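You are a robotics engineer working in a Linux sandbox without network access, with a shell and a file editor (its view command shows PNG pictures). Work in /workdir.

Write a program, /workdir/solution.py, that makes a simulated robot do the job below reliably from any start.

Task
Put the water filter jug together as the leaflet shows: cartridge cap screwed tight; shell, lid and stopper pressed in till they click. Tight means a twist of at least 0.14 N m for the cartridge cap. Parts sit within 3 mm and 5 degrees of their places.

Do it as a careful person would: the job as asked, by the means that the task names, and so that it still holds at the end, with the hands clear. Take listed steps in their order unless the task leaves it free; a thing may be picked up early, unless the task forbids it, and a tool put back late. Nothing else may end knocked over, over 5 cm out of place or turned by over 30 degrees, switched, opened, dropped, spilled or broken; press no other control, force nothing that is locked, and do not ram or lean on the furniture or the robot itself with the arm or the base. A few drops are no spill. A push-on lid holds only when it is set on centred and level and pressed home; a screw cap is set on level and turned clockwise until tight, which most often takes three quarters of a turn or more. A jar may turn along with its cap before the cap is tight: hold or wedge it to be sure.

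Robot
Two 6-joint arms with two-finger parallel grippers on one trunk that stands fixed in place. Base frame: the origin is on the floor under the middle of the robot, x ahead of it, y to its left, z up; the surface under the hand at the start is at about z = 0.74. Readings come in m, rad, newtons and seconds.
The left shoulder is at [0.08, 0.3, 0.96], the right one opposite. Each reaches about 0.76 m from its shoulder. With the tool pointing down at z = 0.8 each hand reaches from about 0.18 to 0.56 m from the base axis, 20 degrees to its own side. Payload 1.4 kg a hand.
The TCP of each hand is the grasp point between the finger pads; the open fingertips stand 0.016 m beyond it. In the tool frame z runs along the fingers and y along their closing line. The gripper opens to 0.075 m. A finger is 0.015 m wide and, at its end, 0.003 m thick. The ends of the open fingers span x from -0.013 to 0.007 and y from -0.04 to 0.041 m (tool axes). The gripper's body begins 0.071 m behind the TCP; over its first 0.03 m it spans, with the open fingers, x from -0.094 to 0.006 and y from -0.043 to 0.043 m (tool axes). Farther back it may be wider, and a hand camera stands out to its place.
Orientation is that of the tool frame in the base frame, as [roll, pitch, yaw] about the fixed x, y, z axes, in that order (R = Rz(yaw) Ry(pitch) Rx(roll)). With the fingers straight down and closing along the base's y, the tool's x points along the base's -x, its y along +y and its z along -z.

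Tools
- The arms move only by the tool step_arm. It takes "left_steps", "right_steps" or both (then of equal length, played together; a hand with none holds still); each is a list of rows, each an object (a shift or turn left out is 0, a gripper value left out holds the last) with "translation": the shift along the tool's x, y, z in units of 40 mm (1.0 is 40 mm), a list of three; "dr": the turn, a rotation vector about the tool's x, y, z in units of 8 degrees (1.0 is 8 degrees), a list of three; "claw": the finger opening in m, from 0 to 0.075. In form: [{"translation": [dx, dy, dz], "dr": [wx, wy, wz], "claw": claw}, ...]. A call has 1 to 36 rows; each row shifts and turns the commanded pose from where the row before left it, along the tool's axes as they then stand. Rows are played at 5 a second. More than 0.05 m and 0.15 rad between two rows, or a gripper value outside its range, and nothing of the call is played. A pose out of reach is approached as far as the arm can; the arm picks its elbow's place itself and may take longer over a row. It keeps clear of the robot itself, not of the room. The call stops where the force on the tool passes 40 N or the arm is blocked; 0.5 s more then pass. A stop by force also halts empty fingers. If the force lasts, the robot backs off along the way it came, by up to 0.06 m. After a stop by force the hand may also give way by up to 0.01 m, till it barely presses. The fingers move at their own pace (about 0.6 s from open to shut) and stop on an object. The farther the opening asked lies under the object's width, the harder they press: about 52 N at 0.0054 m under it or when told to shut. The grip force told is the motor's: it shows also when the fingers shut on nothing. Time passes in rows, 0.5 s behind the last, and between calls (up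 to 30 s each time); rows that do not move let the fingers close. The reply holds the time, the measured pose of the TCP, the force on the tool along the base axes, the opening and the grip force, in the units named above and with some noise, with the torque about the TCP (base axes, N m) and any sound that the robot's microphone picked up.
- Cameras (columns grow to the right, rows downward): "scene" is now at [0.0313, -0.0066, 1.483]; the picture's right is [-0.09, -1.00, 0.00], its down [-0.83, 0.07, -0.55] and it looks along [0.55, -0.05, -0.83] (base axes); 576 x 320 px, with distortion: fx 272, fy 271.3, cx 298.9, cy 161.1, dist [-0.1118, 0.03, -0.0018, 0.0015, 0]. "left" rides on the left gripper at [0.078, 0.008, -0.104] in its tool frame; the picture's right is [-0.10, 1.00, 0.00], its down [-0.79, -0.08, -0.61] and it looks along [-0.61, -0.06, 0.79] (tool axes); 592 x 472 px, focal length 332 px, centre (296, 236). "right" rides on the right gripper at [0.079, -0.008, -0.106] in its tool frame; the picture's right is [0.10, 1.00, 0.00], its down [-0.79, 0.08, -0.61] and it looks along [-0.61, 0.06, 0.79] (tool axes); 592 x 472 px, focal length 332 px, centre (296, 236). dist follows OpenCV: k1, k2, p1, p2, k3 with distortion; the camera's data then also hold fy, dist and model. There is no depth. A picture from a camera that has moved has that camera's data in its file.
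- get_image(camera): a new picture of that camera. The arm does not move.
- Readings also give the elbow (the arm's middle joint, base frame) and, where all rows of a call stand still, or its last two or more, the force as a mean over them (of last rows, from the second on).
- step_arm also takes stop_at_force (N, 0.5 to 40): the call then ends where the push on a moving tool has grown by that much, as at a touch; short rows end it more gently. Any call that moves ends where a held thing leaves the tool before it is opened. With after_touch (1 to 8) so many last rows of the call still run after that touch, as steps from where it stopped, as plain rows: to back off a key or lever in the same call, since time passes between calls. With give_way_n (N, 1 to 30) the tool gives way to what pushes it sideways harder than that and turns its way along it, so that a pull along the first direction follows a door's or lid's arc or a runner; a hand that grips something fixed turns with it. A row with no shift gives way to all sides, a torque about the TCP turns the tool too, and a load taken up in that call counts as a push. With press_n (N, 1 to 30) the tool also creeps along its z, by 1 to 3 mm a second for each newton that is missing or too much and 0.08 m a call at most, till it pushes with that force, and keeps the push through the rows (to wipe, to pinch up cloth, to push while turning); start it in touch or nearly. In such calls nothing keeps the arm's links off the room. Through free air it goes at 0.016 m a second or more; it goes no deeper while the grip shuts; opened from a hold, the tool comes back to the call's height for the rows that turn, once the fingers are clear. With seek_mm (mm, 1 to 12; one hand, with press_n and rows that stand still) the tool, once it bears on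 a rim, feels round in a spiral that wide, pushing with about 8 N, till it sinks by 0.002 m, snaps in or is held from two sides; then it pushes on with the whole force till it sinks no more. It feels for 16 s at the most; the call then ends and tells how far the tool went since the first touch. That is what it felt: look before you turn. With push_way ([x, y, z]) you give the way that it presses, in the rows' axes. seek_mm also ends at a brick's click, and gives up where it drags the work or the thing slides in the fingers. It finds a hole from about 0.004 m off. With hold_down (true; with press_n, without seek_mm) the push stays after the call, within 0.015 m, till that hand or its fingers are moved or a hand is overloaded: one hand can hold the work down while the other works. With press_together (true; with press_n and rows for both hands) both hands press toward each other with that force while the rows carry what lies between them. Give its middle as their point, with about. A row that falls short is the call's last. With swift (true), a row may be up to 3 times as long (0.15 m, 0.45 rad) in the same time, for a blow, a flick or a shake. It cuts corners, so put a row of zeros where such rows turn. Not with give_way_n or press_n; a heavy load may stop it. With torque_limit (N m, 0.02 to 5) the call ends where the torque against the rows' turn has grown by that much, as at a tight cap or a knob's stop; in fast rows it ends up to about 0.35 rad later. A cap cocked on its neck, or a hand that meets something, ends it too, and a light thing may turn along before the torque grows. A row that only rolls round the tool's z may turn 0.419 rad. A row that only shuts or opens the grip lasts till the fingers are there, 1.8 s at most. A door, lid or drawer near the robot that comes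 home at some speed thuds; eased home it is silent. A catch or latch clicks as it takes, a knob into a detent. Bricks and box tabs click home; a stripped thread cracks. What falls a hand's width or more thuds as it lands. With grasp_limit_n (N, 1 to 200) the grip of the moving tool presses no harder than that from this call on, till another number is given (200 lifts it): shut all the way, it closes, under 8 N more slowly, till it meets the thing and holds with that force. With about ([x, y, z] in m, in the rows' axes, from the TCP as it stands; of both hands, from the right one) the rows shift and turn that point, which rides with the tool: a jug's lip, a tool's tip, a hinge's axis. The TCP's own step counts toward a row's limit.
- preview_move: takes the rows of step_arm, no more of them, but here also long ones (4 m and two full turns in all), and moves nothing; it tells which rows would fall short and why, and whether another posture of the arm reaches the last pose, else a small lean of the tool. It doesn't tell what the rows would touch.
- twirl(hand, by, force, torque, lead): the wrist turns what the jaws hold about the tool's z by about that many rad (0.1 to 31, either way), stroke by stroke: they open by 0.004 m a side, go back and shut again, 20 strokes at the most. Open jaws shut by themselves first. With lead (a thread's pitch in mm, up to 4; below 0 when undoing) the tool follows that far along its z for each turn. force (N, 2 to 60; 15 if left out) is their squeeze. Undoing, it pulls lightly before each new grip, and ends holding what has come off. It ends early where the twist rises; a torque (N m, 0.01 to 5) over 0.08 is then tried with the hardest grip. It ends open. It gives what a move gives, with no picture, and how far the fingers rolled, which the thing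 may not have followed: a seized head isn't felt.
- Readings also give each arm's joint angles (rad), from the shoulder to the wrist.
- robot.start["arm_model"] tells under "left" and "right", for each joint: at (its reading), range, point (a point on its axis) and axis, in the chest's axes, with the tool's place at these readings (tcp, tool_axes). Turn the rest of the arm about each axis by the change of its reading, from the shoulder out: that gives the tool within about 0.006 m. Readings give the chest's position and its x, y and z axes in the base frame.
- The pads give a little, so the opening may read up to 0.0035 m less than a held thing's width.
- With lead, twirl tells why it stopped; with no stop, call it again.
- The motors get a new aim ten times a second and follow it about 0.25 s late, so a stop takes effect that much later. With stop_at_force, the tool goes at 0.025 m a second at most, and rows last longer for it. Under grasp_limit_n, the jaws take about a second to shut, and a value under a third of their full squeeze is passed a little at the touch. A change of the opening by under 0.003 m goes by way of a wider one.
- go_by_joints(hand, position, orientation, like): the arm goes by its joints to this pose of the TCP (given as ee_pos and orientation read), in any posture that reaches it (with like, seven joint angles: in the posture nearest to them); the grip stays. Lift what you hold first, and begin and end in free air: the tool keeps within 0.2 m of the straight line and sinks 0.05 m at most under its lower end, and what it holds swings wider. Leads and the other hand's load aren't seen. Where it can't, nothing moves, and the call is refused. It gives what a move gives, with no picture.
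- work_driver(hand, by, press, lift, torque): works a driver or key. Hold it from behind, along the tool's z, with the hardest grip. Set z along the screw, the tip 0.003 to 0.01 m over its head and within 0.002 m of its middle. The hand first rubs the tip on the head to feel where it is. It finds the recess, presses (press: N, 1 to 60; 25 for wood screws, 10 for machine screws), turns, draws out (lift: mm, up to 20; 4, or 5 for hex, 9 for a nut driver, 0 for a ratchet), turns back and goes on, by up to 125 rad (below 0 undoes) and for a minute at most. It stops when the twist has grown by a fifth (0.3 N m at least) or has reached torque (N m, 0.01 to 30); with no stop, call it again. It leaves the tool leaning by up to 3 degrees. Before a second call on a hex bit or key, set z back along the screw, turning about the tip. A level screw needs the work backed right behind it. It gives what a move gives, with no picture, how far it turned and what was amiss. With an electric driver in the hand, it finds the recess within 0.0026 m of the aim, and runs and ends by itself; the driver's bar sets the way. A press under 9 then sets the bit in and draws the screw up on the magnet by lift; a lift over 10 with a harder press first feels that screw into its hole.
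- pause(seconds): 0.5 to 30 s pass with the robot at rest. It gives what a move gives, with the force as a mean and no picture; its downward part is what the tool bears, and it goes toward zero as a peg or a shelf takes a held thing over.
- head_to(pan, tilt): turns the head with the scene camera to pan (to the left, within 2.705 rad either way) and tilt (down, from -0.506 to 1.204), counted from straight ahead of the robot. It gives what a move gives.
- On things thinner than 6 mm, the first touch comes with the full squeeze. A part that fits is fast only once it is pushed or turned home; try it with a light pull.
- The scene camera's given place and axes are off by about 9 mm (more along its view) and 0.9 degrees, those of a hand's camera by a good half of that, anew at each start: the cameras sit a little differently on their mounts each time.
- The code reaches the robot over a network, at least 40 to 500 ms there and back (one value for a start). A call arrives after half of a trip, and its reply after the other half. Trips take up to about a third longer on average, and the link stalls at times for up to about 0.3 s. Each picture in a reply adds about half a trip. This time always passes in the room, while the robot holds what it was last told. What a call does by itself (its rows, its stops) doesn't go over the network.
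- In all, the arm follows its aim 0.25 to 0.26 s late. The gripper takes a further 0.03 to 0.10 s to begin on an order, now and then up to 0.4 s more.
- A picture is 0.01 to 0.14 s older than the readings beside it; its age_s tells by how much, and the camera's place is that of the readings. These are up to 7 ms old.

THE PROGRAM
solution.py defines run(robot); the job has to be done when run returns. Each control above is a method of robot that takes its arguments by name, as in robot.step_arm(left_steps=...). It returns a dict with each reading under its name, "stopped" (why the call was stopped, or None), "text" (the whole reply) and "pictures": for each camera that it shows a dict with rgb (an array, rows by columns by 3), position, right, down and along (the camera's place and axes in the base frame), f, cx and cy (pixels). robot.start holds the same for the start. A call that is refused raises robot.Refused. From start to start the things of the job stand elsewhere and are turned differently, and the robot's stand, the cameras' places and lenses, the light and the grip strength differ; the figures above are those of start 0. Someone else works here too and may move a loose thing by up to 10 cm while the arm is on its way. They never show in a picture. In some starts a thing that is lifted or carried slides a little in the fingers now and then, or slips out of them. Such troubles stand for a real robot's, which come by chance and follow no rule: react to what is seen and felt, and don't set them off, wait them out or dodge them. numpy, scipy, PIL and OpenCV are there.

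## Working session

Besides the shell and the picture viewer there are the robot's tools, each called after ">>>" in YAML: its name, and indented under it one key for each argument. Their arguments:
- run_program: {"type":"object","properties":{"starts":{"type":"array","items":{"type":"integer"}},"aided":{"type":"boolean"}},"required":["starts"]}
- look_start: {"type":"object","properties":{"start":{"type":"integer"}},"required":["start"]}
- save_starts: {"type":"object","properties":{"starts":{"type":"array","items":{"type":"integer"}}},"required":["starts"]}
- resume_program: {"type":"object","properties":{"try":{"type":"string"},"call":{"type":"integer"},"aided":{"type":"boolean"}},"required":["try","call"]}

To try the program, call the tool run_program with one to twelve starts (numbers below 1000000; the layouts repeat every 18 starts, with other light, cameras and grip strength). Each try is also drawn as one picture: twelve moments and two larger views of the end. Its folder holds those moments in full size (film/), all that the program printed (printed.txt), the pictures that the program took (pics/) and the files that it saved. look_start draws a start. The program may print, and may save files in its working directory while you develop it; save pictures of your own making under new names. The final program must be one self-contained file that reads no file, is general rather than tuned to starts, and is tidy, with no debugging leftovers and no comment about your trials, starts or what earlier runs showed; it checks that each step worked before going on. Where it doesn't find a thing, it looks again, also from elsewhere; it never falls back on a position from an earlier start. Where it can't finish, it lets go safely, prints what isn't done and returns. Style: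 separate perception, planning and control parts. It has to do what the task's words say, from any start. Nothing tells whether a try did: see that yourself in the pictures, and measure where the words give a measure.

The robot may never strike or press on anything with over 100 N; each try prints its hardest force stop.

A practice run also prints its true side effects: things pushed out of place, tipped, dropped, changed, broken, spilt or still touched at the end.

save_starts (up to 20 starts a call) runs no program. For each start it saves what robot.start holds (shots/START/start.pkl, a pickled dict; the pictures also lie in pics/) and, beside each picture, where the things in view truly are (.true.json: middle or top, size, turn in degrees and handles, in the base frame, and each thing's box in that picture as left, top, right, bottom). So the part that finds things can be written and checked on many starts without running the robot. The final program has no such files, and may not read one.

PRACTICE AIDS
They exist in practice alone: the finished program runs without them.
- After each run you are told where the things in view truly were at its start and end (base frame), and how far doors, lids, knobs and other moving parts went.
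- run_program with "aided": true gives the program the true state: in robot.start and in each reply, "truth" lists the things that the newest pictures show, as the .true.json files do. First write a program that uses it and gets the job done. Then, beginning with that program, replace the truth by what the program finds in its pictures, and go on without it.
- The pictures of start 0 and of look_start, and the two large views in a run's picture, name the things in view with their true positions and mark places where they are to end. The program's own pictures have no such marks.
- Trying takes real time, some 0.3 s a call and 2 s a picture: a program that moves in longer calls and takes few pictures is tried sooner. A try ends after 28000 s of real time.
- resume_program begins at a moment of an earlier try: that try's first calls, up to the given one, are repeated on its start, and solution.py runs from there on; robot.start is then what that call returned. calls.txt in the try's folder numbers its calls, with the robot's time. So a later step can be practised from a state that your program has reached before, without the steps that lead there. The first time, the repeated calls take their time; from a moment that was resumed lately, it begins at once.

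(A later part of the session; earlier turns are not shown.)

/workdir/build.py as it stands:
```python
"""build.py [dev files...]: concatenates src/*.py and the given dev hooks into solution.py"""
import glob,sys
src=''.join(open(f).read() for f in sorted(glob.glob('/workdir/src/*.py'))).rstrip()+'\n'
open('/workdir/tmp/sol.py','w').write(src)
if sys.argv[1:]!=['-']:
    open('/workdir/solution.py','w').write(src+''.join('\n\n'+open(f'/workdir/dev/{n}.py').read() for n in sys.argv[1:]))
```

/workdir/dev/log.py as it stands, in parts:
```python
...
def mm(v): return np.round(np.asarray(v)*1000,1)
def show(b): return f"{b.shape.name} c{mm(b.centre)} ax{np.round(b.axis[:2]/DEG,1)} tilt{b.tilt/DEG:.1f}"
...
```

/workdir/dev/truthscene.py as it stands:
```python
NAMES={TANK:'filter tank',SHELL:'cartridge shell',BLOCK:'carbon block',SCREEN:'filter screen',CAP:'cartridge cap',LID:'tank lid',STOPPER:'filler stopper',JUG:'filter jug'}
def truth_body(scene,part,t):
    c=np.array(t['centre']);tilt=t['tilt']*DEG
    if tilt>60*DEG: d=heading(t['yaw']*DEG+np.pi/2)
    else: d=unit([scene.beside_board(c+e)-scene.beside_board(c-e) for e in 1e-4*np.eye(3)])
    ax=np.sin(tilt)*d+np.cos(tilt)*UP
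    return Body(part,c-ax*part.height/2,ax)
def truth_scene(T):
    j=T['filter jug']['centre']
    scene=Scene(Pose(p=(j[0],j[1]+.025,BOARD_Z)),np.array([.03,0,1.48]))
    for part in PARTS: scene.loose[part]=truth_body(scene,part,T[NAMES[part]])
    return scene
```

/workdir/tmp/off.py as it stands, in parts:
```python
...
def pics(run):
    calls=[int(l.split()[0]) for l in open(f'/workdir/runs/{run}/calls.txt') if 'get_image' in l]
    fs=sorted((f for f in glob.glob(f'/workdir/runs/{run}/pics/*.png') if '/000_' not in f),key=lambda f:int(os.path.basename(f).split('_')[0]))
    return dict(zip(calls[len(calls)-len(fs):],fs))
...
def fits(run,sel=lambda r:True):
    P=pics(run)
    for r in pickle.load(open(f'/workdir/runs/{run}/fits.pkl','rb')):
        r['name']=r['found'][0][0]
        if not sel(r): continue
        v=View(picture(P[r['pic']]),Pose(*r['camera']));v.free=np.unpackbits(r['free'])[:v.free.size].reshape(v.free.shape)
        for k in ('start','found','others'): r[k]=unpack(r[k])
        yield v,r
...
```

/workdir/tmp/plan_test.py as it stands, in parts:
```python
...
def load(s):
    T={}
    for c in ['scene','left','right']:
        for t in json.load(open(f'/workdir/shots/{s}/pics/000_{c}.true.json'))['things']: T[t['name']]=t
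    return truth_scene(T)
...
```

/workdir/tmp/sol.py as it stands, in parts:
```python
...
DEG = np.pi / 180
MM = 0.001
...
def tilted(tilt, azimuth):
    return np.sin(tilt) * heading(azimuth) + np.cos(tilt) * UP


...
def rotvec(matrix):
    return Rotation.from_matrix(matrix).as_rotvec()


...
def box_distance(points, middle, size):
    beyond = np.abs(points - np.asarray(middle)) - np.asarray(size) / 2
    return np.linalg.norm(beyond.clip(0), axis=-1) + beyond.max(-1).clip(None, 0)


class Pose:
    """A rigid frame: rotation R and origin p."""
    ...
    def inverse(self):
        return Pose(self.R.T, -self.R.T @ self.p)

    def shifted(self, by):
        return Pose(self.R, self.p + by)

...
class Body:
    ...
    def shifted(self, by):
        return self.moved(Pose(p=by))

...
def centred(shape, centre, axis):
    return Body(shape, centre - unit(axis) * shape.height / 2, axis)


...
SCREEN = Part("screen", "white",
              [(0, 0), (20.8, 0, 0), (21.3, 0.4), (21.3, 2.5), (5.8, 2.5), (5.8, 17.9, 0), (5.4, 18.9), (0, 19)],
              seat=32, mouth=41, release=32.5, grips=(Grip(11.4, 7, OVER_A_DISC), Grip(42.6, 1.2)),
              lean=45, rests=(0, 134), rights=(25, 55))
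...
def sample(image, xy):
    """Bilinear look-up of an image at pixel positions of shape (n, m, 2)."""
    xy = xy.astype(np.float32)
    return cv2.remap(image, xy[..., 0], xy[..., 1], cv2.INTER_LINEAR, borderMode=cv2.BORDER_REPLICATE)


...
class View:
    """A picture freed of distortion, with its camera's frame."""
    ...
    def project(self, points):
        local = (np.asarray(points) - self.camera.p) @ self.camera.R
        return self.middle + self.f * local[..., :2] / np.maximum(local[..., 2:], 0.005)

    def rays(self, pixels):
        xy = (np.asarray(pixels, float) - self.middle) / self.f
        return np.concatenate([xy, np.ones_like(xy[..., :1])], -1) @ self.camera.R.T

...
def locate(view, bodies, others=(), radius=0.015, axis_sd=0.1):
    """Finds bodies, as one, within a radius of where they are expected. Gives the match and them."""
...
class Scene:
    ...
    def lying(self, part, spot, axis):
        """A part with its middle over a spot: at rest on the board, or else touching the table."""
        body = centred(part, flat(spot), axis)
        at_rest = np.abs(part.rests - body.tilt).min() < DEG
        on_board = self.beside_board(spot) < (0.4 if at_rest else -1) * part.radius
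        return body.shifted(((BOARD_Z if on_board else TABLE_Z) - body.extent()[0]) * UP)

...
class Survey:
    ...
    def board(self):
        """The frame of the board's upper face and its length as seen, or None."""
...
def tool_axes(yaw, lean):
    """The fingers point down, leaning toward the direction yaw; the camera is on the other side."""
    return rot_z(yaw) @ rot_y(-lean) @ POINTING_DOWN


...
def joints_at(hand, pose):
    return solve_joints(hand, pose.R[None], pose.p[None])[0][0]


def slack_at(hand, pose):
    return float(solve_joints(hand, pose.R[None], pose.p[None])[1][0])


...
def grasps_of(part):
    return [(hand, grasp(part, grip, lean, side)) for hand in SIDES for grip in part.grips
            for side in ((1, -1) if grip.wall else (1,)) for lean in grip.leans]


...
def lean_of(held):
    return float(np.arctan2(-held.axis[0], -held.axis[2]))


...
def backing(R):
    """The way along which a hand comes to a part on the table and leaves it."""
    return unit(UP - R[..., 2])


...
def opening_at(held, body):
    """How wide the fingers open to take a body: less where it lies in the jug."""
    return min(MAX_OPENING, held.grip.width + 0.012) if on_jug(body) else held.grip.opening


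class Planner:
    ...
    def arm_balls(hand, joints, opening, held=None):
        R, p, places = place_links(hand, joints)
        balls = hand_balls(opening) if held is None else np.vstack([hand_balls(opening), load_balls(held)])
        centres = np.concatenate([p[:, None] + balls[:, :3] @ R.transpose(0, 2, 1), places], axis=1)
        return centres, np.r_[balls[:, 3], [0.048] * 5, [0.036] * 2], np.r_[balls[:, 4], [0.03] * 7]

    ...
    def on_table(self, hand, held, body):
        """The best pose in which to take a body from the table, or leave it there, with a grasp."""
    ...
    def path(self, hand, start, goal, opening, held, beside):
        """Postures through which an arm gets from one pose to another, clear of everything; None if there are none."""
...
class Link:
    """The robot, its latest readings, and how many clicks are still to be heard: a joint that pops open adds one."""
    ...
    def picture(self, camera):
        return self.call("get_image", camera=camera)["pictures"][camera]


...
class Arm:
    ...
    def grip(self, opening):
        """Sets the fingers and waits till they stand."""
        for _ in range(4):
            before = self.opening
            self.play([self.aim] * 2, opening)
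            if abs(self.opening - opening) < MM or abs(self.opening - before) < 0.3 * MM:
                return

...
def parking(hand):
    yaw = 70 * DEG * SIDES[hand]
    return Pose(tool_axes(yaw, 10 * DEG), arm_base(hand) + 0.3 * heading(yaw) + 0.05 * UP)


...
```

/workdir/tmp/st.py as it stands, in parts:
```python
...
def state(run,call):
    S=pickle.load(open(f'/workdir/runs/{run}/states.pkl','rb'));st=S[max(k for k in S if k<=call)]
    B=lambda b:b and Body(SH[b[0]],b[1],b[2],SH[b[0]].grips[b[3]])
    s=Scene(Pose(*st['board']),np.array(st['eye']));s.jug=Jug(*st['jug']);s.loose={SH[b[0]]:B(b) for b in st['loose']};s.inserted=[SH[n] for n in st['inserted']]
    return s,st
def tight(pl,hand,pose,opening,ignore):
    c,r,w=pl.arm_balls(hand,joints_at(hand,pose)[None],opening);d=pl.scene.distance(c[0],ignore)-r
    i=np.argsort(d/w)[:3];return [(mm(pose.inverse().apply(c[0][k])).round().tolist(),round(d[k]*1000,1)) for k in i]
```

```bash
cd /workdir; cat tmp/ed.py tmp/st.py tmp/off.py tmp/tl.py; cat tmp/mock.py; ls tmp
```

```text
import glob,os
def _f(f):
    if f.startswith('/'): return f
    return '/workdir/'+f if os.path.isfile('/workdir/'+f) else glob.glob(f'/workdir/src/*{f}*')[0]
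def sub(f,a,b,n=1):
    f=_f(f);s=open(f).read(); assert a in s,(f,a); open(f,'w').write(s.replace(a,b) if n==0 else s.replace(a,b,n))
def between(f,a,b,new):
    """replaces from the start of a up to (not including) b; b=None: to the end"""
    f=_f(f);s=open(f).read();i=s.index(a);j=len(s) if b is None else s.index(b,i+1);open(f,'w').write(s[:i]+new+s[j:])
from off import *
def state(run,call):
    S=pickle.load(open(f'/workdir/runs/{run}/states.pkl','rb'));st=S[max(k for k in S if k<=call)]
    B=lambda b:b and Body(SH[b[0]],b[1],b[2],SH[b[0]].grips[b[3]])
    s=Scene(Pose(*st['board']),np.array(st['eye']));s.jug=Jug(*st['jug']);s.loose={SH[b[0]]:B(b) for b in st['loose']};s.inserted=[SH[n] for n in st['inserted']]
    return s,st
def tight(pl,hand,pose,opening,ignore):
    c,r,w=pl.arm_balls(hand,joints_at(hand,pose)[None],opening);d=pl.scene.distance(c[0],ignore)-r
    i=np.argsort(d/w)[:3];return [(mm(pose.inverse().apply(c[0][k])).round().tolist(),round(d[k]*1000,1)) for k in i]
import sys,json,pickle,glob,time,os; sys.path.insert(0,'/workdir/tmp')
from sol import *
import sol
np.set_printoptions(precision=1,suppress=True,linewidth=170)
SH={s.name:s for s in (JUG,*PARTS)}
src=open('/workdir/dev/log.py').read(); exec(src[src.index('def tile'):src.index('def keep')]); exec(src[src.index('def mm'):src.index('_call=')])
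def pics(run):
    calls=[int(l.split()[0]) for l in open(f'/workdir/runs/{run}/calls.txt') if 'get_image' in l]
    fs=sorted((f for f in glob.glob(f'/workdir/runs/{run}/pics/*.png') if '/000_' not in f),key=lambda f:int(os.path.basename(f).split('_')[0]))
    return dict(zip(calls[len(calls)-len(fs):],fs))
def picture(f):
    p=json.load(open(f[:-3]+'json'));p['rgb']=cv2.imread(f)[:,:,::-1];return p
def unpack(bs): return [x for b in bs for x in (Jug(b[1],b[2],b[3] if len(b)>3 else (0,-1,0)).pieces() if b[0]=='jug' else [Body(SH[b[0]],b[1],b[2])])]
def fits(run,sel=lambda r:True):
    P=pics(run)
    for r in pickle.load(open(f'/workdir/runs/{run}/fits.pkl','rb')):
        r['name']=r['found'][0][0]
        if not sel(r): continue
        v=View(picture(P[r['pic']]),Pose(*r['camera']));v.free=np.unpackbits(r['free'])[:v.free.size].reshape(v.free.shape)
        for k in ('start','found','others'): r[k]=unpack(r[k])
        yield v,r
def grid(ims,c):
    ims=ims+[ims[0]*0]*(-len(ims)%c); return np.vstack([np.hstack(ims[i:i+c]) for i in range(0,len(ims),c)])
"""tl.py RUN pic... : tiles of the recorded fits"""
from off import *
calls=list(map(int,sys.argv[2:]));ims=[]
for v,r in fits(sys.argv[1],lambda r:r['pic'] in calls): ims.append(tile(v,r['found'],r['others'],f"{r['pic']} {r['label']} {r['name'][-6:]} {r['match']:.2f}",size=int(os.environ.get('S',260))))
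cv2.imwrite('/workdir/tmp/v1.png',grid(ims,min(4,len(ims))))
"""mock.py N...: runs solution.py on a kinematic mock with perfect vision; catches Python errors and planning dead ends"""
import sys,os,json,pickle,glob,time,numpy as np
from scipy.spatial.transform import Rotation
def play(n,verbose):
    os.makedirs(f'/tmp/mock{n}',exist_ok=True);os.chdir(f'/tmp/mock{n}')
    src=open('/workdir/solution.py').read()
    cut=src.index('# ---- development logging') if '# ---- development logging' in src else len(src)
    G={'__name__':'sol'};exec(compile(src[:cut],'/workdir/solution.py','exec'),G)
    Pose,rot=G['Pose'],G['rot']
    G['locate']=lambda view,bodies,*a,**k:(0.8,list(bodies))
    G['refine']=lambda view,bodies,*a,**k:(0.8,list(bodies))
    G['recognise']=lambda view,scene,guess,*a,**k:(0.8,guess)
    G['recognise_on_jug']=lambda view,scene,part:(0.8,scene.seated(part))
    G['calibrate_mount']=lambda shots,stated:(0.9,stated)
    G['Survey'].update=lambda *a:None;G['Survey'].jug=lambda s,scene:(.6,scene.jug)
    G['seat_of']=lambda v,t,part,o:(.8,part.seat,0);offs=[1e-4,1e-4,.003,.003]*2
    G['tank_offset']=lambda *a:(.8,np.array([offs.pop() if offs else 1e-4,0,0]))
    if os.path.exists('/workdir/tmp/mock_extra.py'): exec(open('/workdir/tmp/mock_extra.py').read(),G)
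    exec(open('/workdir/dev/truthscene.py').read(),G)
    start=pickle.load(open(f'/workdir/shots/{n}/start.pkl','rb'))
    T={t['name']:t for f in glob.glob(f'/workdir/shots/{n}/pics/*.true.json') for t in json.load(open(f))['things']}
    start['truth']=list(T.values())
    exec(compile('\n'*src[:cut].count('\n')+src[cut:],'/workdir/solution.py','exec'),G)
    G['Job'].find_board=lambda self:G['truth_scene'](T)
    if 'keep' in G: G['keep']=lambda *a:None
    class R:
        class Refused(Exception): pass
        def __init__(s):
            s.start=start;s.t=0;s.w={h:.075 for h in G['SIDES']};s.tw=0
            s.c={h:Pose(Rotation.from_euler('xyz',start[h+'_orientation']).as_matrix(),start[h+'_ee_pos']) for h in s.w}
            s.m={h:s.c[h].inverse()@G['camera_of'](start['pictures'][h]) for h in s.w}
        def reply(s):
            r={'stopped':None,'text':'heard: snap','time':s.t,'pictures':{}}
            for h,c in s.c.items(): r.update({h+'_ee_pos':c.p.tolist(),h+'_orientation':Rotation.from_matrix(c.R).as_euler('xyz').tolist(),h+'_grip_width':s.w[h],h+'_ft_force':[0,0,0],h+'_wrist_torque':[0,0,.4*(s.tw>54)]})
            return r
        def step_arm(s,left_steps=None,right_steps=None,**k):
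            for h,rows in (('left',left_steps),('right',right_steps)):
                if rows is None: continue
                json.dumps(rows);assert 1<=len(rows)<=36
                for r in rows:
                    t,d=np.array(r['translation'])*.04,np.array(r['dr'])*np.pi*8/180
                    assert np.linalg.norm(t)<.05 and np.linalg.norm(d)<.15
                    s.c[h]=s.c[h]@Pose(rot(d),t);s.t+=.2
                    if 'claw' in r:
                        f=sys._getframe();w=0
                        while f:
                            if f.f_code.co_name in('take','clasp'): w=f.f_locals['held'].grip.width-.001;break
                            f=f.f_back
                        s.w[h]=max(r['claw'],w)
            s.tw+=sys._getframe(5).f_code.co_name=='twist' or sys._getframe(4).f_code.co_name=='twist';s.t+=.8;return s.reply()
        def pause(s,seconds): s.t+=seconds;return s.reply()
        def head_to(s,**k): return s.reply()
        def get_image(s,camera):
            p=dict(start['pictures'][camera])
            if camera in s.c:
                c=s.c[camera]@s.m[camera];p.update(position=c.p,right=c.R[:,0],down=c.R[:,1],along=c.R[:,2])
            return {'stopped':None,'text':'','pictures':{camera:p},'truth':start['truth']}
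    r=R();t0=time.time();print(n,end=': ');G['run'](r)
    if 'LOG' in G:
        L=open('log.txt').read()
        if 'Traceback' in L and ('Trouble:' not in L or verbose): print(L[L.index('Traceback'):][-900:])
    else: print(f'sim {r.t:.0f} cpu {time.time()-t0:.0f}')
for n in sys.argv[1:]: play(int(n),len(sys.argv)==2)
a.png
a1.py
a10.py
a11.py
a2.py
a3.py
a4.py
a5.py
a6.py
a7.py
a8.py
a9.py
all_a.png
all_b.png
b.png
bias.py
c1.txt
c2.txt
col.pkl
cover.py
cover2.py
ed.py
fing.py
fit0.pkl
kin0.py
kin1.py
lagfit.py
leaf0.png
mock.py
off.py
offs.pkl
p1.txt
p2.txt
plan_test.py
prof.py
rec0.pkl
rec1.pkl
sol.py
st.py
surv.py
t.py
tab.py
tl.py
v1.png
v1.py
```

```bash
cd /workdir; ./lg 016_start68 259 300 'examine|take|SURVEY|TROUBLE|put'; cd tmp; OMP_NUM_THREADS=1 python tl.py 016_start68 216 223 253 259 263 265 267 269; python - <<'E'
import json,glob
for f in glob.glob('/workdir/shots/14/pics/*scene.true.json'):
    for t in json.load(open(f))['things']: print(t['name'],t['centre'],t.get('tilt'))
E
```

```text
[259 t564] examine 0.77 cap c[465 -173.6 766.5] ax[24.4 -2.9] tilt25.4 moved [-5.7 19.2 1 ]
[262 t574] SURVEY screen -- cap [462 -179] lid [230 405] stopper [336 295]
[264 t577] SURVEY screen -- cap [459 -180] lid [231 402] stopper [338 292]
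[266 t580] SURVEY screen -- cap [460 -177] lid [228 404] stopper [338 300]
[268 t587] SURVEY screen --
[271 t596] SURVEY screen --
[274 t605] SURVEY screen [497 -130]
[276 t607] examine 0.81 cap c[465 -172.5 764.2] ax[24.2 -3.2] tilt25.2 moved [-32.7 -42.2 13.8]
[279 t616] SURVEY screen -- cap [461 -178] lid [230 405] stopper [338 297]
[281 t619] SURVEY screen -- cap [462 -181] lid [232 402] stopper [340 291]
[283 t623] SURVEY screen -- cap [460 -176] lid [228 405] stopper [338 299]
[285 t630] SURVEY screen --
[288 t639] SURVEY screen --
[291 t647] SURVEY screen --
[293 t651] SURVEY screen [219 -96]
[295 t656] examine 0.72 screen c[210 -104.3 758.4] ax[-25.7 -1.5] tilt26.7 moved [-9.1 -8.1 1.2]
[295 t656] take left screen c[4.6 0 10.4] ax[-53.8 -0 ] tilt110.0 
[299 t703] take 0.53 screen c[211.2 -128.2 767.5] ax[-26.3 3.7] tilt27.7 moved [-7.8 -32.1 9.7]
filter tank [0.476, 0.259, 0.787] 13
carbon block [0.414, -0.266, 0.771] 0
filter screen [0.214, -0.12, 0.758] 27
cartridge shell [0.531, -0.092, 0.77] 81
cartridge cap [0.463, -0.182, 0.765] 28
tank lid [0.235, 0.405, 0.764] 12
filler stopper [0.342, 0.294, 0.77] 0
filter jug [0.342, 0.065, 0.841] 0
filter board [0.342, 0.09, 0.748] 0
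filter leaflet [0.674, 0.203, 0.873] 0
red napkin [0.603, 0.562, 0.775] None
blue tea towel [0.657, 0.594, 0.759] None
linen basket [0.677, 0.573, 0.772] 0
```

View /workdir/tmp/v1.png

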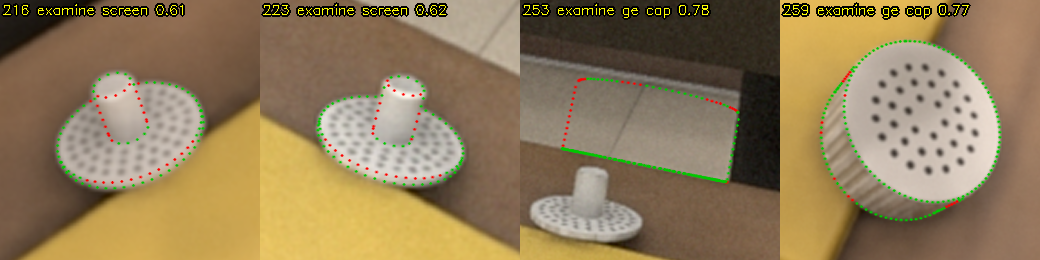

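```bash
cd /workdir/tmp; cat > b1.py <<'E'
from st import *
s,st=state('016_start68',219)
pl=Planner(s);b=s.loose[SCREEN];print(show(b))
for dx in (-6,-3,0,3,6):
    body=b.shifted([dx*MM,0,0]);s.loose[SCREEN]=body
    rows=[(pl.on_table(h,g,body),h,g) for h,g in grasps_of(SCREEN)]
    rows=sorted([r for r in rows if np.isfinite(r[0][0])],key=lambda r:r[0][0])[:3]
    for (c,p),h,g in rows:
        goal=p.shifted(.045*backing(p.R))
        t=time.time();r=pl.path(h,parking(h),goal,opening_at(g,body),None,None)
        print(dx,h,f'{c:.1f} grip{g.grip.width*1e3:.0f} lean{lean_of(g)/DEG:.0f}',np.round(joints_at(h,p)/DEG),'z',np.round(p.R[:,2],2),tight(pl,h,p,opening_at(g,body),[SCREEN]),r is not None,f'{time.time()-t:.1f}')
E
OMP_NUM_THREADS=1 python b1.py; ls ../runs/016_start68/film | head -20; cat cover2.py
```

```text
screen c[ 216.1 -119.9  749.5] ax[0. 0.] tilt0.0
-6 left 4.8 grip11 lean45 [ -58.   58.   72.   60.  -44. -106.] z [-0.7 -0.2 -0.7] [([2.0, 24.0, -0.0], np.float64(1.3)), ([87.0, 0.0, -117.0], np.float64(5.4)), ([-80.0, -32.0, -82.0], np.float64(11.1))] True 0.1
-6 left 5.3 grip11 lean40 [ -61.   62.   64.   70.  -37. -115.] z [-0.6 -0.1 -0.8] [([-80.0, -32.0, -82.0], np.float64(6.7)), ([2.0, 24.0, 0.0], np.float64(2.1)), ([-62.0, -34.0, -59.0], np.float64(8.4))] False 0.0
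-3 left 4.7 grip11 lean40 [ -60.   56.   74.   58.  -39. -103.] z [-0.6 -0.2 -0.8] [([-80.0, -32.0, -82.0], np.float64(4.4)), ([3.0, 22.0, 14.0], np.float64(0.9)), ([-62.0, -34.0, -59.0], np.float64(5.8))] True 0.1
-3 left 4.8 grip11 lean45 [ -58.   59.   71.   61.  -44. -107.] z [-0.7 -0.2 -0.7] [([2.0, 24.0, 0.0], np.float64(1.3)), ([87.0, 0.0, -117.0], np.float64(5.4)), ([3.0, 22.0, 14.0], np.float64(1.5))] True 0.1
0 left 25.2 grip11 lean40 [ -60.   63.   62.   71.  -37. -115.] z [-0.6 -0.1 -0.8] [([2.0, 24.0, 0.0], np.float64(2.1)), ([3.0, 22.0, 14.0], np.float64(1.6)), ([2.0, -24.0, 0.0], np.float64(2.9))] False 0.0
0 left 26.3 grip11 lean35 [ -62.   59.   67.   66.  -33. -112.] z [-0.6 -0.1 -0.8] [([-80.0, -32.0, -82.0], np.float64(2.5)), ([3.0, 22.0, 14.0], np.float64(0.9)), ([-62.0, -34.0, -59.0], np.float64(6.7))] False 0.0
00_0s.png
01_65s.png
02_110s.png
03_220s.png
04_408s.png
05_515s.png
06_581s.png
07_623s.png
08_810s.png
09_1083s.png
10_1195s.png
11_1332s.png
"""cover2.py seed count: parts in random rests and places"""
from cover import *
rng=np.random.default_rng(int(sys.argv[1]))
for part in PARTS:
  if len(sys.argv)>3 and part.name.split()[-1] not in sys.argv[3:]: continue
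  for tilt in part.rests:
    res=[];t0=time.time()
    for k in range(int(sys.argv[2])):
        n=int(rng.integers(18));sc=scene_of(n)
        for p in PARTS[:PARTS.index(part)]: del sc.loose[p];sc.inserted.append(p)
        c=sc.loose.pop(part).centre
        while True:
            s=c+rng.uniform(0,.1)*heading(rng.uniform(0,7));az=rng.uniform(-np.pi,np.pi);b=sc.lying(part,s,tilted(tilt,az))
            if sc.distance(b.rims(),ground=False).min()>.005 and sc.distance(b.rims()).min()>-.001 and -.17<s[0]-sc.board.p[0]<.19: break
        sc.loose[part]=b;txt,w=chain(sc,part)
        if w>20 or k==0: res.append(f'[{n} {(s[:2]*100).astype(int)} az{az/DEG:.0f}] {txt}')
    print(part.name,round(tilt/DEG),f'{time.time()-t0:.0f}s',*res,sep='\n    ' if 0 else ' ',flush=True)
```

```bash
cd /workdir/tmp; python - <<'E'
from off import *
P=pics('016_start68')
ims=[cv2.imread(P[k])[::-1,::-1] for k in (253,223)]
f=sorted(glob.glob('../runs/016_start68/film/*'))
print(f[:3],cv2.imread(f[0]).shape)
a=cv2.imread(f[0]);a=cv2.resize(a,(1184,int(a.shape[0]*1184/a.shape[1])))
cv2.imwrite('v1.png',np.vstack([(255*(np.hstack(ims)/255)**.6).astype(np.uint8),a]))
E
```

```text
['../runs/016_start68/film/00_0s.png', '../runs/016_start68/film/01_65s.png', '../runs/016_start68/film/02_110s.png'] (400, 640, 3)
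```

View /workdir/tmp/v1.png

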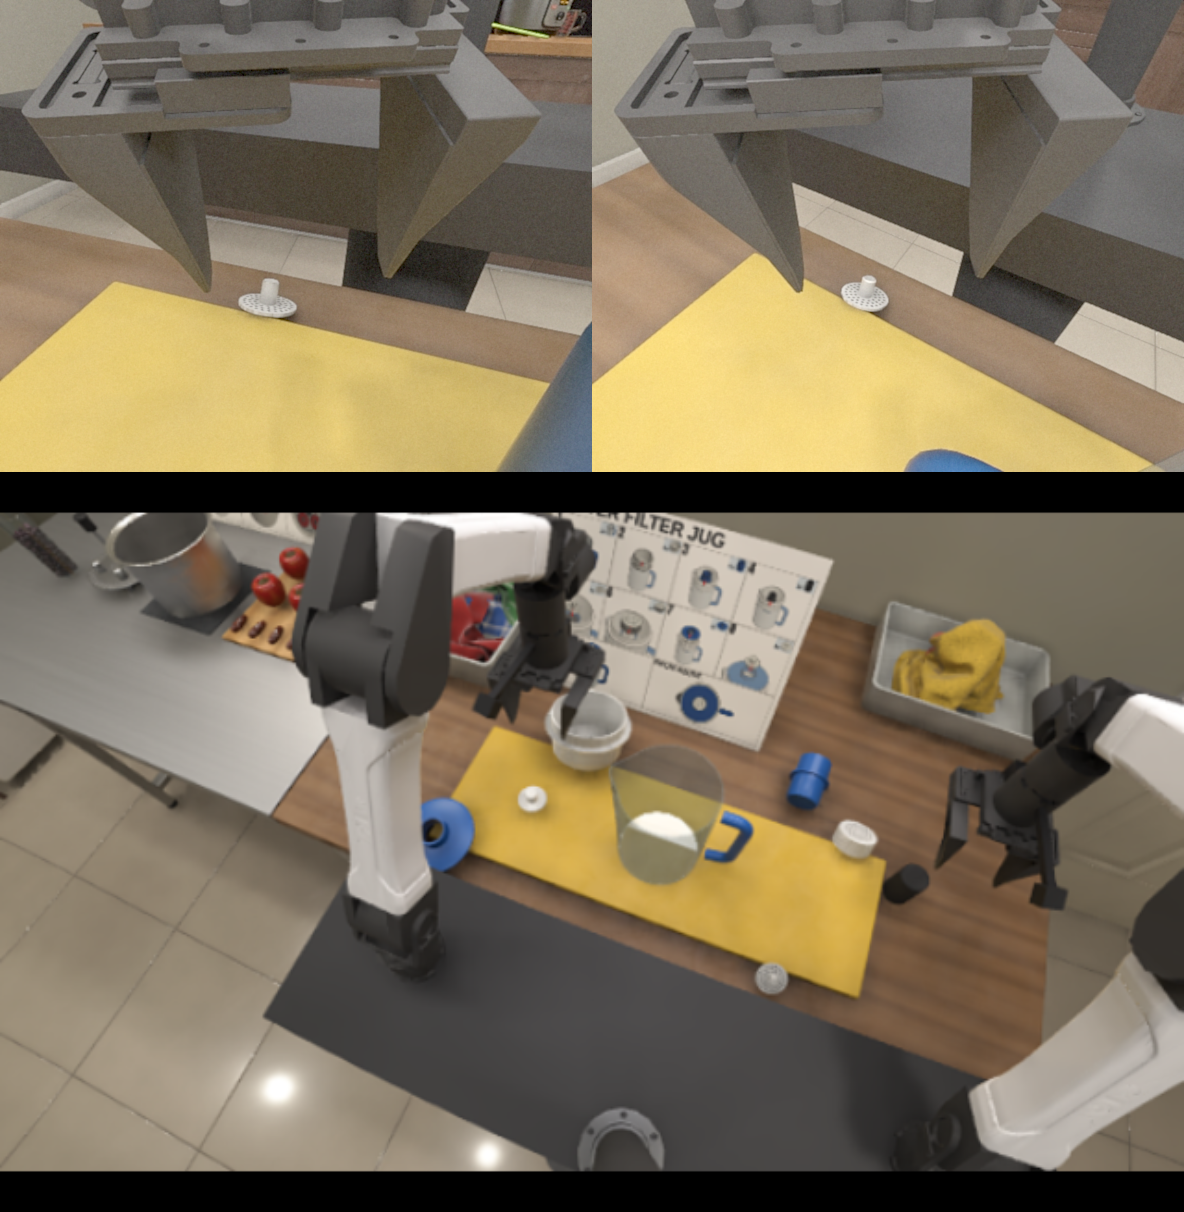

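```bash
cd /workdir/tmp; cat > b1.py <<'E'
from st import *
s,st=state('016_start68',219)
pl=Planner(s)
for dx in (-6,-3,0,3,6):
    body=s.lying(SCREEN,np.array([.212+dx*MM,-.118,0]),tilted(27*DEG,np.pi));s.loose[SCREEN]=body
    rows=[(pl.on_table(h,g,body),h,g) for h,g in grasps_of(SCREEN)]
    rows=sorted([r for r in rows if np.isfinite(r[0][0])],key=lambda r:r[0][0])[:3]
    for (c,p),h,g in rows:
        goal=p.shifted(.045*backing(p.R))
        t=time.time();r=pl.path(h,parking(h),goal,opening_at(g,body),None,None)
        print(dx,h,f'{c:.1f} grip{g.grip.width*1e3:.0f} lean{lean_of(g)/DEG:.0f}',np.round(joints_at(h,p)/DEG),'z',np.round(p.R[:,2],2),[(a,float(b)) for a,b in tight(pl,h,p,opening_at(g,body),[SCREEN])],r is not None,f'{time.time()-t:.1f}')
print(s.board.p)
for v,r in fits('016_start68',lambda r:r['pic'] in (223,253)):
    H,W=v.rgb.shape[:2]
    px={253:[(200,146),(380,160),(590,172),(0,130),(10,185),(220,212),(590,258)],223:[(800-592,160),(960-592,208),(1180-592,270),(800-592,197),(960-592,258),(1180-592,342)]}[r['pic']]
    for u,w in px:
        ray=v.rays([W-1-u,H-1-w]);print(r['pic'],[mm(v.camera.p+ray*(x-v.camera.p[0])/ray[0]) for x in (.16,.17,.18)])
E
OMP_NUM_THREADS=1 python b1.py; ../lg ../runs/016_start68 295 340 2>/dev/null; cd ..;  ./lg 016_start68 295 345 | head -40
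```

```text
-3 left 26.7 grip11 lean70 [ -58.   51.   86.   48.  -45. -109.] z [-0.6 -0.3 -0.7] [([-80.0, -32.0, -82.0], 1.3), ([-62.0, -34.0, -59.0], 2.1), ([-80.0, -0.0, -82.0], 11.1)] True 0.1
0 left 5.4 grip11 lean70 [ -58.   51.   85.   49.  -45. -110.] z [-0.6 -0.3 -0.7] [([-80.0, -32.0, -82.0], 4.3), ([-62.0, -34.0, -59.0], 5.1), ([87.0, -0.0, -117.0], 12.8)] True 0.1
3 left 4.5 grip11 lean70 [ -58.   52.   84.   50.  -45. -110.] z [-0.6 -0.3 -0.7] [([-80.0, -32.0, -82.0], 7.3), ([-62.0, -34.0, -59.0], 8.1), ([87.0, -0.0, -117.0], 12.8)] True 0.1
6 left 3.8 grip11 lean70 [ -57.   52.   83.   50.  -45. -111.] z [-0.6 -0.3 -0.7] [([-80.0, -32.0, -82.0], 10.3), ([87.0, 0.0, -117.0], 12.8), ([3.0, 22.0, 14.0], 2.1)] True 0.1
[0.3 0.1 0.8]
223 [array([ 160. , -228.3,  845.9]), array([ 170. , -217.8,  853.6]), array([ 180. , -207.4,  861.3])]
223 [array([160. , -75.6, 845.1]), array([170. , -73. , 852.8]), array([180. , -70.4, 860.5])]
223 [array([160. ,  58.6, 847.2]), array([170. ,  54.3, 854.8]), array([180. ,  50.1, 862.4])]
223 [array([ 160. , -239.8,  801. ]), array([ 170. , -228.7,  811. ]), array([ 180. , -217.7,  821. ])]
223 [array([160. , -69.1, 795.2]), array([170. , -66.8, 805.4]), array([180. , -64.5, 815.7])]
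223 [array([160. ,  85.8, 789.8]), array([170. ,  80.2, 800.3]), array([180. ,  74.5, 810.8])]
253 [array([ 160. , -196.5,  855.7]), array([ 170. , -190.3,  859. ]), array([ 180. , -184.1,  862.3])]
253 [array([160. , -66.1, 852.4]), array([170. , -66. , 855.9]), array([180. , -65.8, 859.4])]
253 [array([160. ,  50.9, 852. ]), array([170. ,  45.6, 855.5]), array([180. ,  40.4, 859. ])]
253 [array([ 160. , -388.9,  860.9]), array([ 170. , -373.9,  863.9]), array([ 180. , -358.8,  867. ])]
253 [array([ 160. , -411.7,  807.6]), array([ 170. , -395.6,  813.1]), array([ 180. , -379.5,  818.6])]
253 [array([ 160. , -189.4,  801.1]), array([ 170. , -183.6,  807. ]), array([ 180. , -177.8,  812.8])]
253 [array([160. ,  72.2, 794.8]), array([170. ,  66. , 800.9]), array([180. ,  59.7, 807. ])]
[295 t656] examine 0.72 screen c[210 -104.3 758.4] ax[-25.7 -1.5] tilt26.7 moved [-9.1 -8.1 1.2]
[295 t656] take left screen c[4.6 0 10.4] ax[-53.8 -0 ] tilt110.0 
[299 t703] take 0.53 screen c[211.2 -128.2 767.5] ax[-26.3 3.7] tilt27.7 moved [-7.8 -32.1 9.7]
[301 t705] take 0.67 screen c[211.4 -129.8 766.5] ax[-27.1 3.7] tilt28.5 moved [0.2 -1.6 -1 ]
[307 t713] check_held 0.58 screen c[203.4 -128.4 795.3] ax[-26.7 3.3] tilt28.0 moved [-7.5 -2.8 -1.8]
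[307 t713] put_down left screen c[303.2 -148.9 773.4] ax[12.1 -21 ] tilt25.0
[310 t723] check_held 0.62 screen c[306.9 -156.7 813.8] ax[12.2 -21.1] tilt25.2 moved [0.2 -0.2 -0.1]
[316 t730] lower False miss [0 1.1 -28.4] -> [-1.6 2.4 -24.2]
[319 t735] examine screen
[319 t735] survey screen
[322 t744] JUG 0.51 [337.9 92.4] -90
[322 t744] SURVEY screen [305 -131] cap [460 -180] lid [228 405] stopper [338 296]
[322 t744] look_at screen c[305.3 -131.8 765.5] ax[0 0.] tilt0.0 
[324 t750] examine 0.72 screen c[310.7 -120.8 771.8] ax[-2.3 -3.6] tilt4.3 moved [5.3 11.1 6.3]
[324 t750] take left screen c[0.7 0 15.4] ax[-19.6 -0 ] tilt160.0 
[327 t764] take 0.70 screen c[302.2 -151.1 772.3] ax[-0.7 3.1] tilt3.2 moved [-3.2 -19.3 6.8]
[329 t766] take 0.70 screen c[301.3 -151.1 771.7] ax[-0.8 3.2] tilt3.3 moved [-0.8 0 -0.5]
[335 t774] check_held 0.67 screen c[298.4 -146.1 803.6] ax[-0 2.2] tilt2.2 moved [-0.6 1.1 1.7]
[335 t774] insert left
[337 t780] check_held 0.76 screen c[333.6 93.2 976.3] ax[0.4 -0.6] tilt0.7 moved [0 -0.1 -0.1]
[337 t780] take_fix 0.75 tank c[341.5 83 917.1] ax[-1.6 1.8] tilt2.4 moved [3.6 -9.4 5.1]
[337 t780] FIX [339.5 85.2 880.5] [-0.3 2.3] held foot [-6.1 7.9 86.4] tilt 3.0 | in hand [4.5 -0 22.3] lean 20.4 side 0.1
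[337 t780] TRUTH jug [342 90.5] -90.0 | tank [-1 2.5 0 ] y57 t0 | screen [-7 10.5 86.5] y18 t3
[338 t782] enter left 
[340 t784] check_held 0.82 screen c[339.2 85.4 941.5] ax[-1.6 1.8] tilt2.4 moved [-0.1 0.2 0.2]
[340 t784] take_fix 0.80 tank c[340.3 83.4 917.2] ax[-1.6 1.8] tilt2.4 moved [-0.2 -0.6 0.5]
[340 t784] FIX [339.3 84.6 881 ] [-0.3 2.4] held foot [0.1 0.9 50.9] tilt 0.1 | in hand [4.6 -0 22.1] lean 20.3 side 0.2
[340 t784] TRUTH jug [342 90.5] -90.0 | tank [-1 2.5 0 ] y57 t0 | screen [-1 3.5 51.5] y18 t0
[344 t789] lower True miss [-0.4 0.1 -5.4] -> [0.2 0 -0.1]
```

```bash
cd /workdir/tmp; cat > b2.py <<'E'
from st import *
res=[]
for n in range(18):
    f=glob.glob(f'/workdir/shots/{n}/pics/*scene.png')[0];v=View(picture(f),zoom=2)
    xs=np.arange(.15,.23,.0005);row=[]
    for y in (-.15,0,.15):
        pts=np.array([[(x,y+d,.86) for x in xs] for d in np.linspace(-.03,.03,9)])
        g=sample(v.smooth,v.project(pts)).mean((0,2));d=np.abs(np.gradient(g));i=np.argmax(d>d.max()*.5);i+=np.argmax(d[i:i+12]);row.append(xs[i])
    res.append(row)
print(np.round(np.median(res,0)*1e3,1),np.round(np.array(res)[:,1]*1e3),v.camera.p*1e3)
for v,r in fits('016_start68',lambda r:r['pic'] in (253,)):
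    m,(b,)=locate(v,[centred(SCREEN,np.array([.205,-.135,.764]),tilted(27*DEG,np.pi))],(),.03);print(m,show(b))
st0=pickle.load(open('/workdir/shots/0/start.pkl','rb'));print(st0['arm_model']['left'])
E
OMP_NUM_THREADS=1 python b2.py
```

```text
[184.  179.5 188. ] [174. 166. 222. 164. 187. 190. 187. 170. 154. 180. 178. 194. 156. 190. 215. 180. 212. 163.] [  17.    12.3 1468.4]
0.6212071420843119 screen c[ 206.  -134.2  763.9] ax[-26.    3.9] tilt27.3
{'at': [-0.00297, 0.47037, 0.0, 1.62385, 1.04196, 1.5769, -0.00227], 'range': [[-2.58309, 3.01942], [-1.53589, 2.05949], [0.0, 0.0], [0.03491, 3.05433], [-1.53589, 1.53589], [0.03491, 3.10669], [-2.05949, 2.05949]], 'point': [[0.06, 0.3, -0.0409], [0.08, 0.3, 0.0], [0.08, 0.3, 0.0], [0.1996, 0.3004, 0.2353], [0.4418, 0.3011, 0.1648], [0.4817, 0.3013, 0.0911], [0.4424, 0.3014, 0.0555]], 'axis': [[0.0, 0.0, -1.0], [-0.003, 1.0, 0.0], [0.0, 0.0, 0.0], [-0.003, 1.0, 0.0], [-0.003, 1.0, 0.0], [1.0, 0.003, 0.0054], [-0.0054, -0.0061, 1.0]], 'slides': [False, False, False, False, False, False, False], 'tcp': [0.3991, 0.3021, -0.0757], 'tool_axes': [[-1.0, -0.0008, -0.0054], [-0.0008, 1.0, 0.0061], [0.0054, 0.0061, -1.0]]}
```

```bash
cd /workdir; cat > dev/exp2.py <<'E'
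def run(robot):
    link=Link(robot);arm=Arm(link,'right')
    box=(np.array([.04,0,.827]),np.array([.28,.86,.05]))
    def prev(poses,label):
        rows=[];aim=arm.pose
        for pose in poses:
            step=aim.inverse()@pose;rows.append({"translation":(step.p/.04).tolist(),"dr":(rotvec(step.R)/(8*DEG)).tolist()});aim=pose
        r=robot.preview_move(right_steps=rows)
        cl=[]
        for p in poses:
            c,rad,w=Planner.arm_balls('right',joints_at('right',p)[None],.075);d=box_distance(c[0],*box)-rad;cl.append(f"{d.min()*1e3:.0f}#{d.argmin()}{'!' if slack_at('right',p)<0 else ''}")
        print(label,' '.join(cl));print('   ',r['text'][:420].replace('\n',' | '))
    R=tool_axes(0,0)
    prev([Pose(R,(x,-.12,.77)) for x in np.arange(.34,.2,-.01)],'camera in')
    prev([Pose(R,(.34,-.12,.85))]+[Pose(R,(.23,-.12,z)) for z in np.arange(.85,.73,-.01)],'camera down')
    R=tool_axes(90*DEG,0)
    prev([Pose(R,(x,-.12,.77)) for x in np.arange(.30,.18,-.01)],'side in')
    R=tool_axes(0,0)
    prev([Pose(R,(.34,-.12,.95))]+[Pose(R,(.16,-.1,z)) for z in np.arange(.95,.84,-.01)],'tips down')
E
python build.py exp2
```

```text
(no output)
```

>>> run_program:
  starts: [0]
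  aided: true

```text
start 0: the program ran to its end; ended at 2 s after 4 calls; force stops 0; side effects: none; picture: runs/017_start0/film.png
truly, at the start (base frame, m): filter tank middle [0.462, 0.239, 0.792], turned 175.0 degrees; carbon block middle [0.373, -0.276, 0.771], turned 171.0 degrees; filter screen middle [0.58, -0.069, 0.75], turned 124.0 degrees; cartridge shell middle [0.598, 0.028, 0.777], turned 41.0 degrees; cartridge cap middle [0.363, -0.081, 0.769], turned 75.0 degrees; tank lid middle [0.499, 0.416, 0.77], turned -107.0 degrees; filler stopper middle [0.297, 0.349, 0.754], turned -112.0 degrees; filter jug middle [0.442, 0.065, 0.841], turned -90.0 degrees; filter board middle [0.442, 0.09, 0.748], turned -90.0 degrees; red napkin middle [0.703, 0.562, 0.775], its own corners [[0.661, 0.551, 0.753], [0.752, 0.497, 0.746], [0.83, 0.563, 0.763], [0.657, 0.668, 0.745]], 40% lying open
truly, at the end (base frame, m): filter tank middle [0.462, 0.239, 0.792], turned 175.0 degrees; carbon block middle [0.373, -0.276, 0.771], turned 171.0 degrees; filter screen middle [0.58, -0.069, 0.75], turned 124.0 degrees; cartridge shell middle [0.598, 0.028, 0.777], turned 41.0 degrees; cartridge cap middle [0.363, -0.081, 0.769], turned 75.0 degrees; tank lid middle [0.499, 0.416, 0.77], turned -107.0 degrees; filler stopper middle [0.297, 0.349, 0.754], turned -112.0 degrees; filter jug middle [0.442, 0.065, 0.841], turned -90.0 degrees; filter board middle [0.442, 0.09, 0.748], turned -90.0 degrees; red napkin middle [0.703, 0.562, 0.775], its own corners [[0.661, 0.551, 0.753], [0.752, 0.497, 0.746], [0.83, 0.563, 0.763], [0.657, 0.668, 0.745]], 40% lying open
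camera in 59#35 50#35 42#35 33#35 26#35 20#35 15#35 13#35 13#35 13#35 13#35 13#35 13#35 13#35 13#28
    every row is in reach
camera down 114#35 45#2 44#2 45#2 44#6 44#6 43#35 33#35 23#35 13#35 3#35 -7#35 -17#35
    right hand would fall short: row 12, 13 (row 12: the arm would meet the robot's body; short by 0.004 m and 0.0 rad; no clear posture reaches the last pose from here; it does with the tool turned by [0.0, 0.262, 0.0] rad about the base axes)
side in 56#9 46#8 36#8 26#9 16#8 6#8 -4#8 -14#8 -24#10 -34#8 -38#8 -38#8
    right hand would fall short: row 9, 10, 11, 12 (row 9: the arm would meet the robot's body; short by 0.009 m and 0.0 rad; no clear posture reaches the last pose from here)
tips down 176#0 81#0 72#0 61#0 52#0 41#0 31#0 21#0 11#0 1#0 -8#0 -19#11
    right hand would fall short: row 10, 11, 12 (row 10: the arm would meet the robot's body; short by 0.006 m and 0.0 rad; no clear posture reaches the last pose from here)
```

```bash
cd /workdir; ./lg 016_start61 325 345 'examine [0-9]|take|TROUBLE'; ./mv_ 016_start61 333 343; cd tmp; OMP_NUM_THREADS=1 python tl.py 016_start61 239 241 306 308 321 323 335 336 337 338 339 355 357
```

```text
[334 t657] examine 0.52 screen c[608.7 -219.5 754 ] ax[40.9 -0.2] tilt45.5 moved [-12 3.2 -7.1]
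[334 t657] take right screen c[-10 0 5.9] ax[-55.3 -0 ] tilt105.0 
[336 t689] take 0.48 screen c[610.8 -221.7 758.6] ax[41.2 0.5] tilt46.1 moved [-9.5 0.8 -3 ]
[339 t692] take 0.52 screen c[613.8 -223.5 756.1] ax[41.4 0.5] tilt46.2 moved [3 -1.7 -2.5]
[342 t695] TROUBLE in take : something holds the hand back
333 t657.0 r 20 p [527 -185.3 887.3] lag [1.4 0.2 0.2] [-0.4 -0.4 -0 ] F [-1.1 0.2 0.3] T [-1 3 5] w74.9 dq [3 1 -1 -5 -9 -1]
335 t689.0 r 6 p [596.8 -214.4 805.9] lag [0.7 -3.3 -0.8] [-0.6 -0.3 -0.2] F [-0.5 0.4 0.8] T [3 5 -2] w74.9 dq [-3 -1 9 -12 -10 4]
337 t690.8 r 5 p [595.4 -216 783.3] lag [-1.6 -2.7 -3.3] [-0.1 0.5 0.2] F [-1.3 -0.9 0.8] T [10 -2 -1] w74.9 dq [-5 4 5 -1 4 8]
338 t691.8 r 2 p [593.6 -218.3 780.1] lag [-0.9 -2.3 -2.4] [-0.1 0.3 0.2] F [0.3 0.6 0.4] T [5 1 3] w74.9 dq [-4 2 5 -4 2 8]
340 t693.4 r 4 p [604.9 -219.7 760.1] lag [-2.7 -2.5 -3.8] [-0.1 0.9 0.2] F [-2.7 -0.4 1.5] T [1 -3 2] w74.9 dq [-4 6 0 8 4 8]
341 t694.4 r 2 p [605.6 -221.2 759.2] lag [-5.2 -2.8 -5.5] [-0 1.4 0.2] F [0 -0.1 0.4] T [-1 7 -1] w74.9 dq [-5 5 6 11 8 5]
342 t695.4 r 2 p [606.4 -221 757.9] lag [-8.4 -3.7 -6.3] [-0.1 1.9 0.1] F [1.7 1.3 2.1] T [8 -2 2] w74.9 dq [-5 1 14 16 7 4]
343 t696.6 r 1 p [608.5 -221.3 758.9] lag [-2.1 0.3 -1 ] [-0.1 0.5 0.2] F [-2.3 -0.5 -2 ] T [-7 -10 -1] w74.9 dq [1 1 0 8 1 2]
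```

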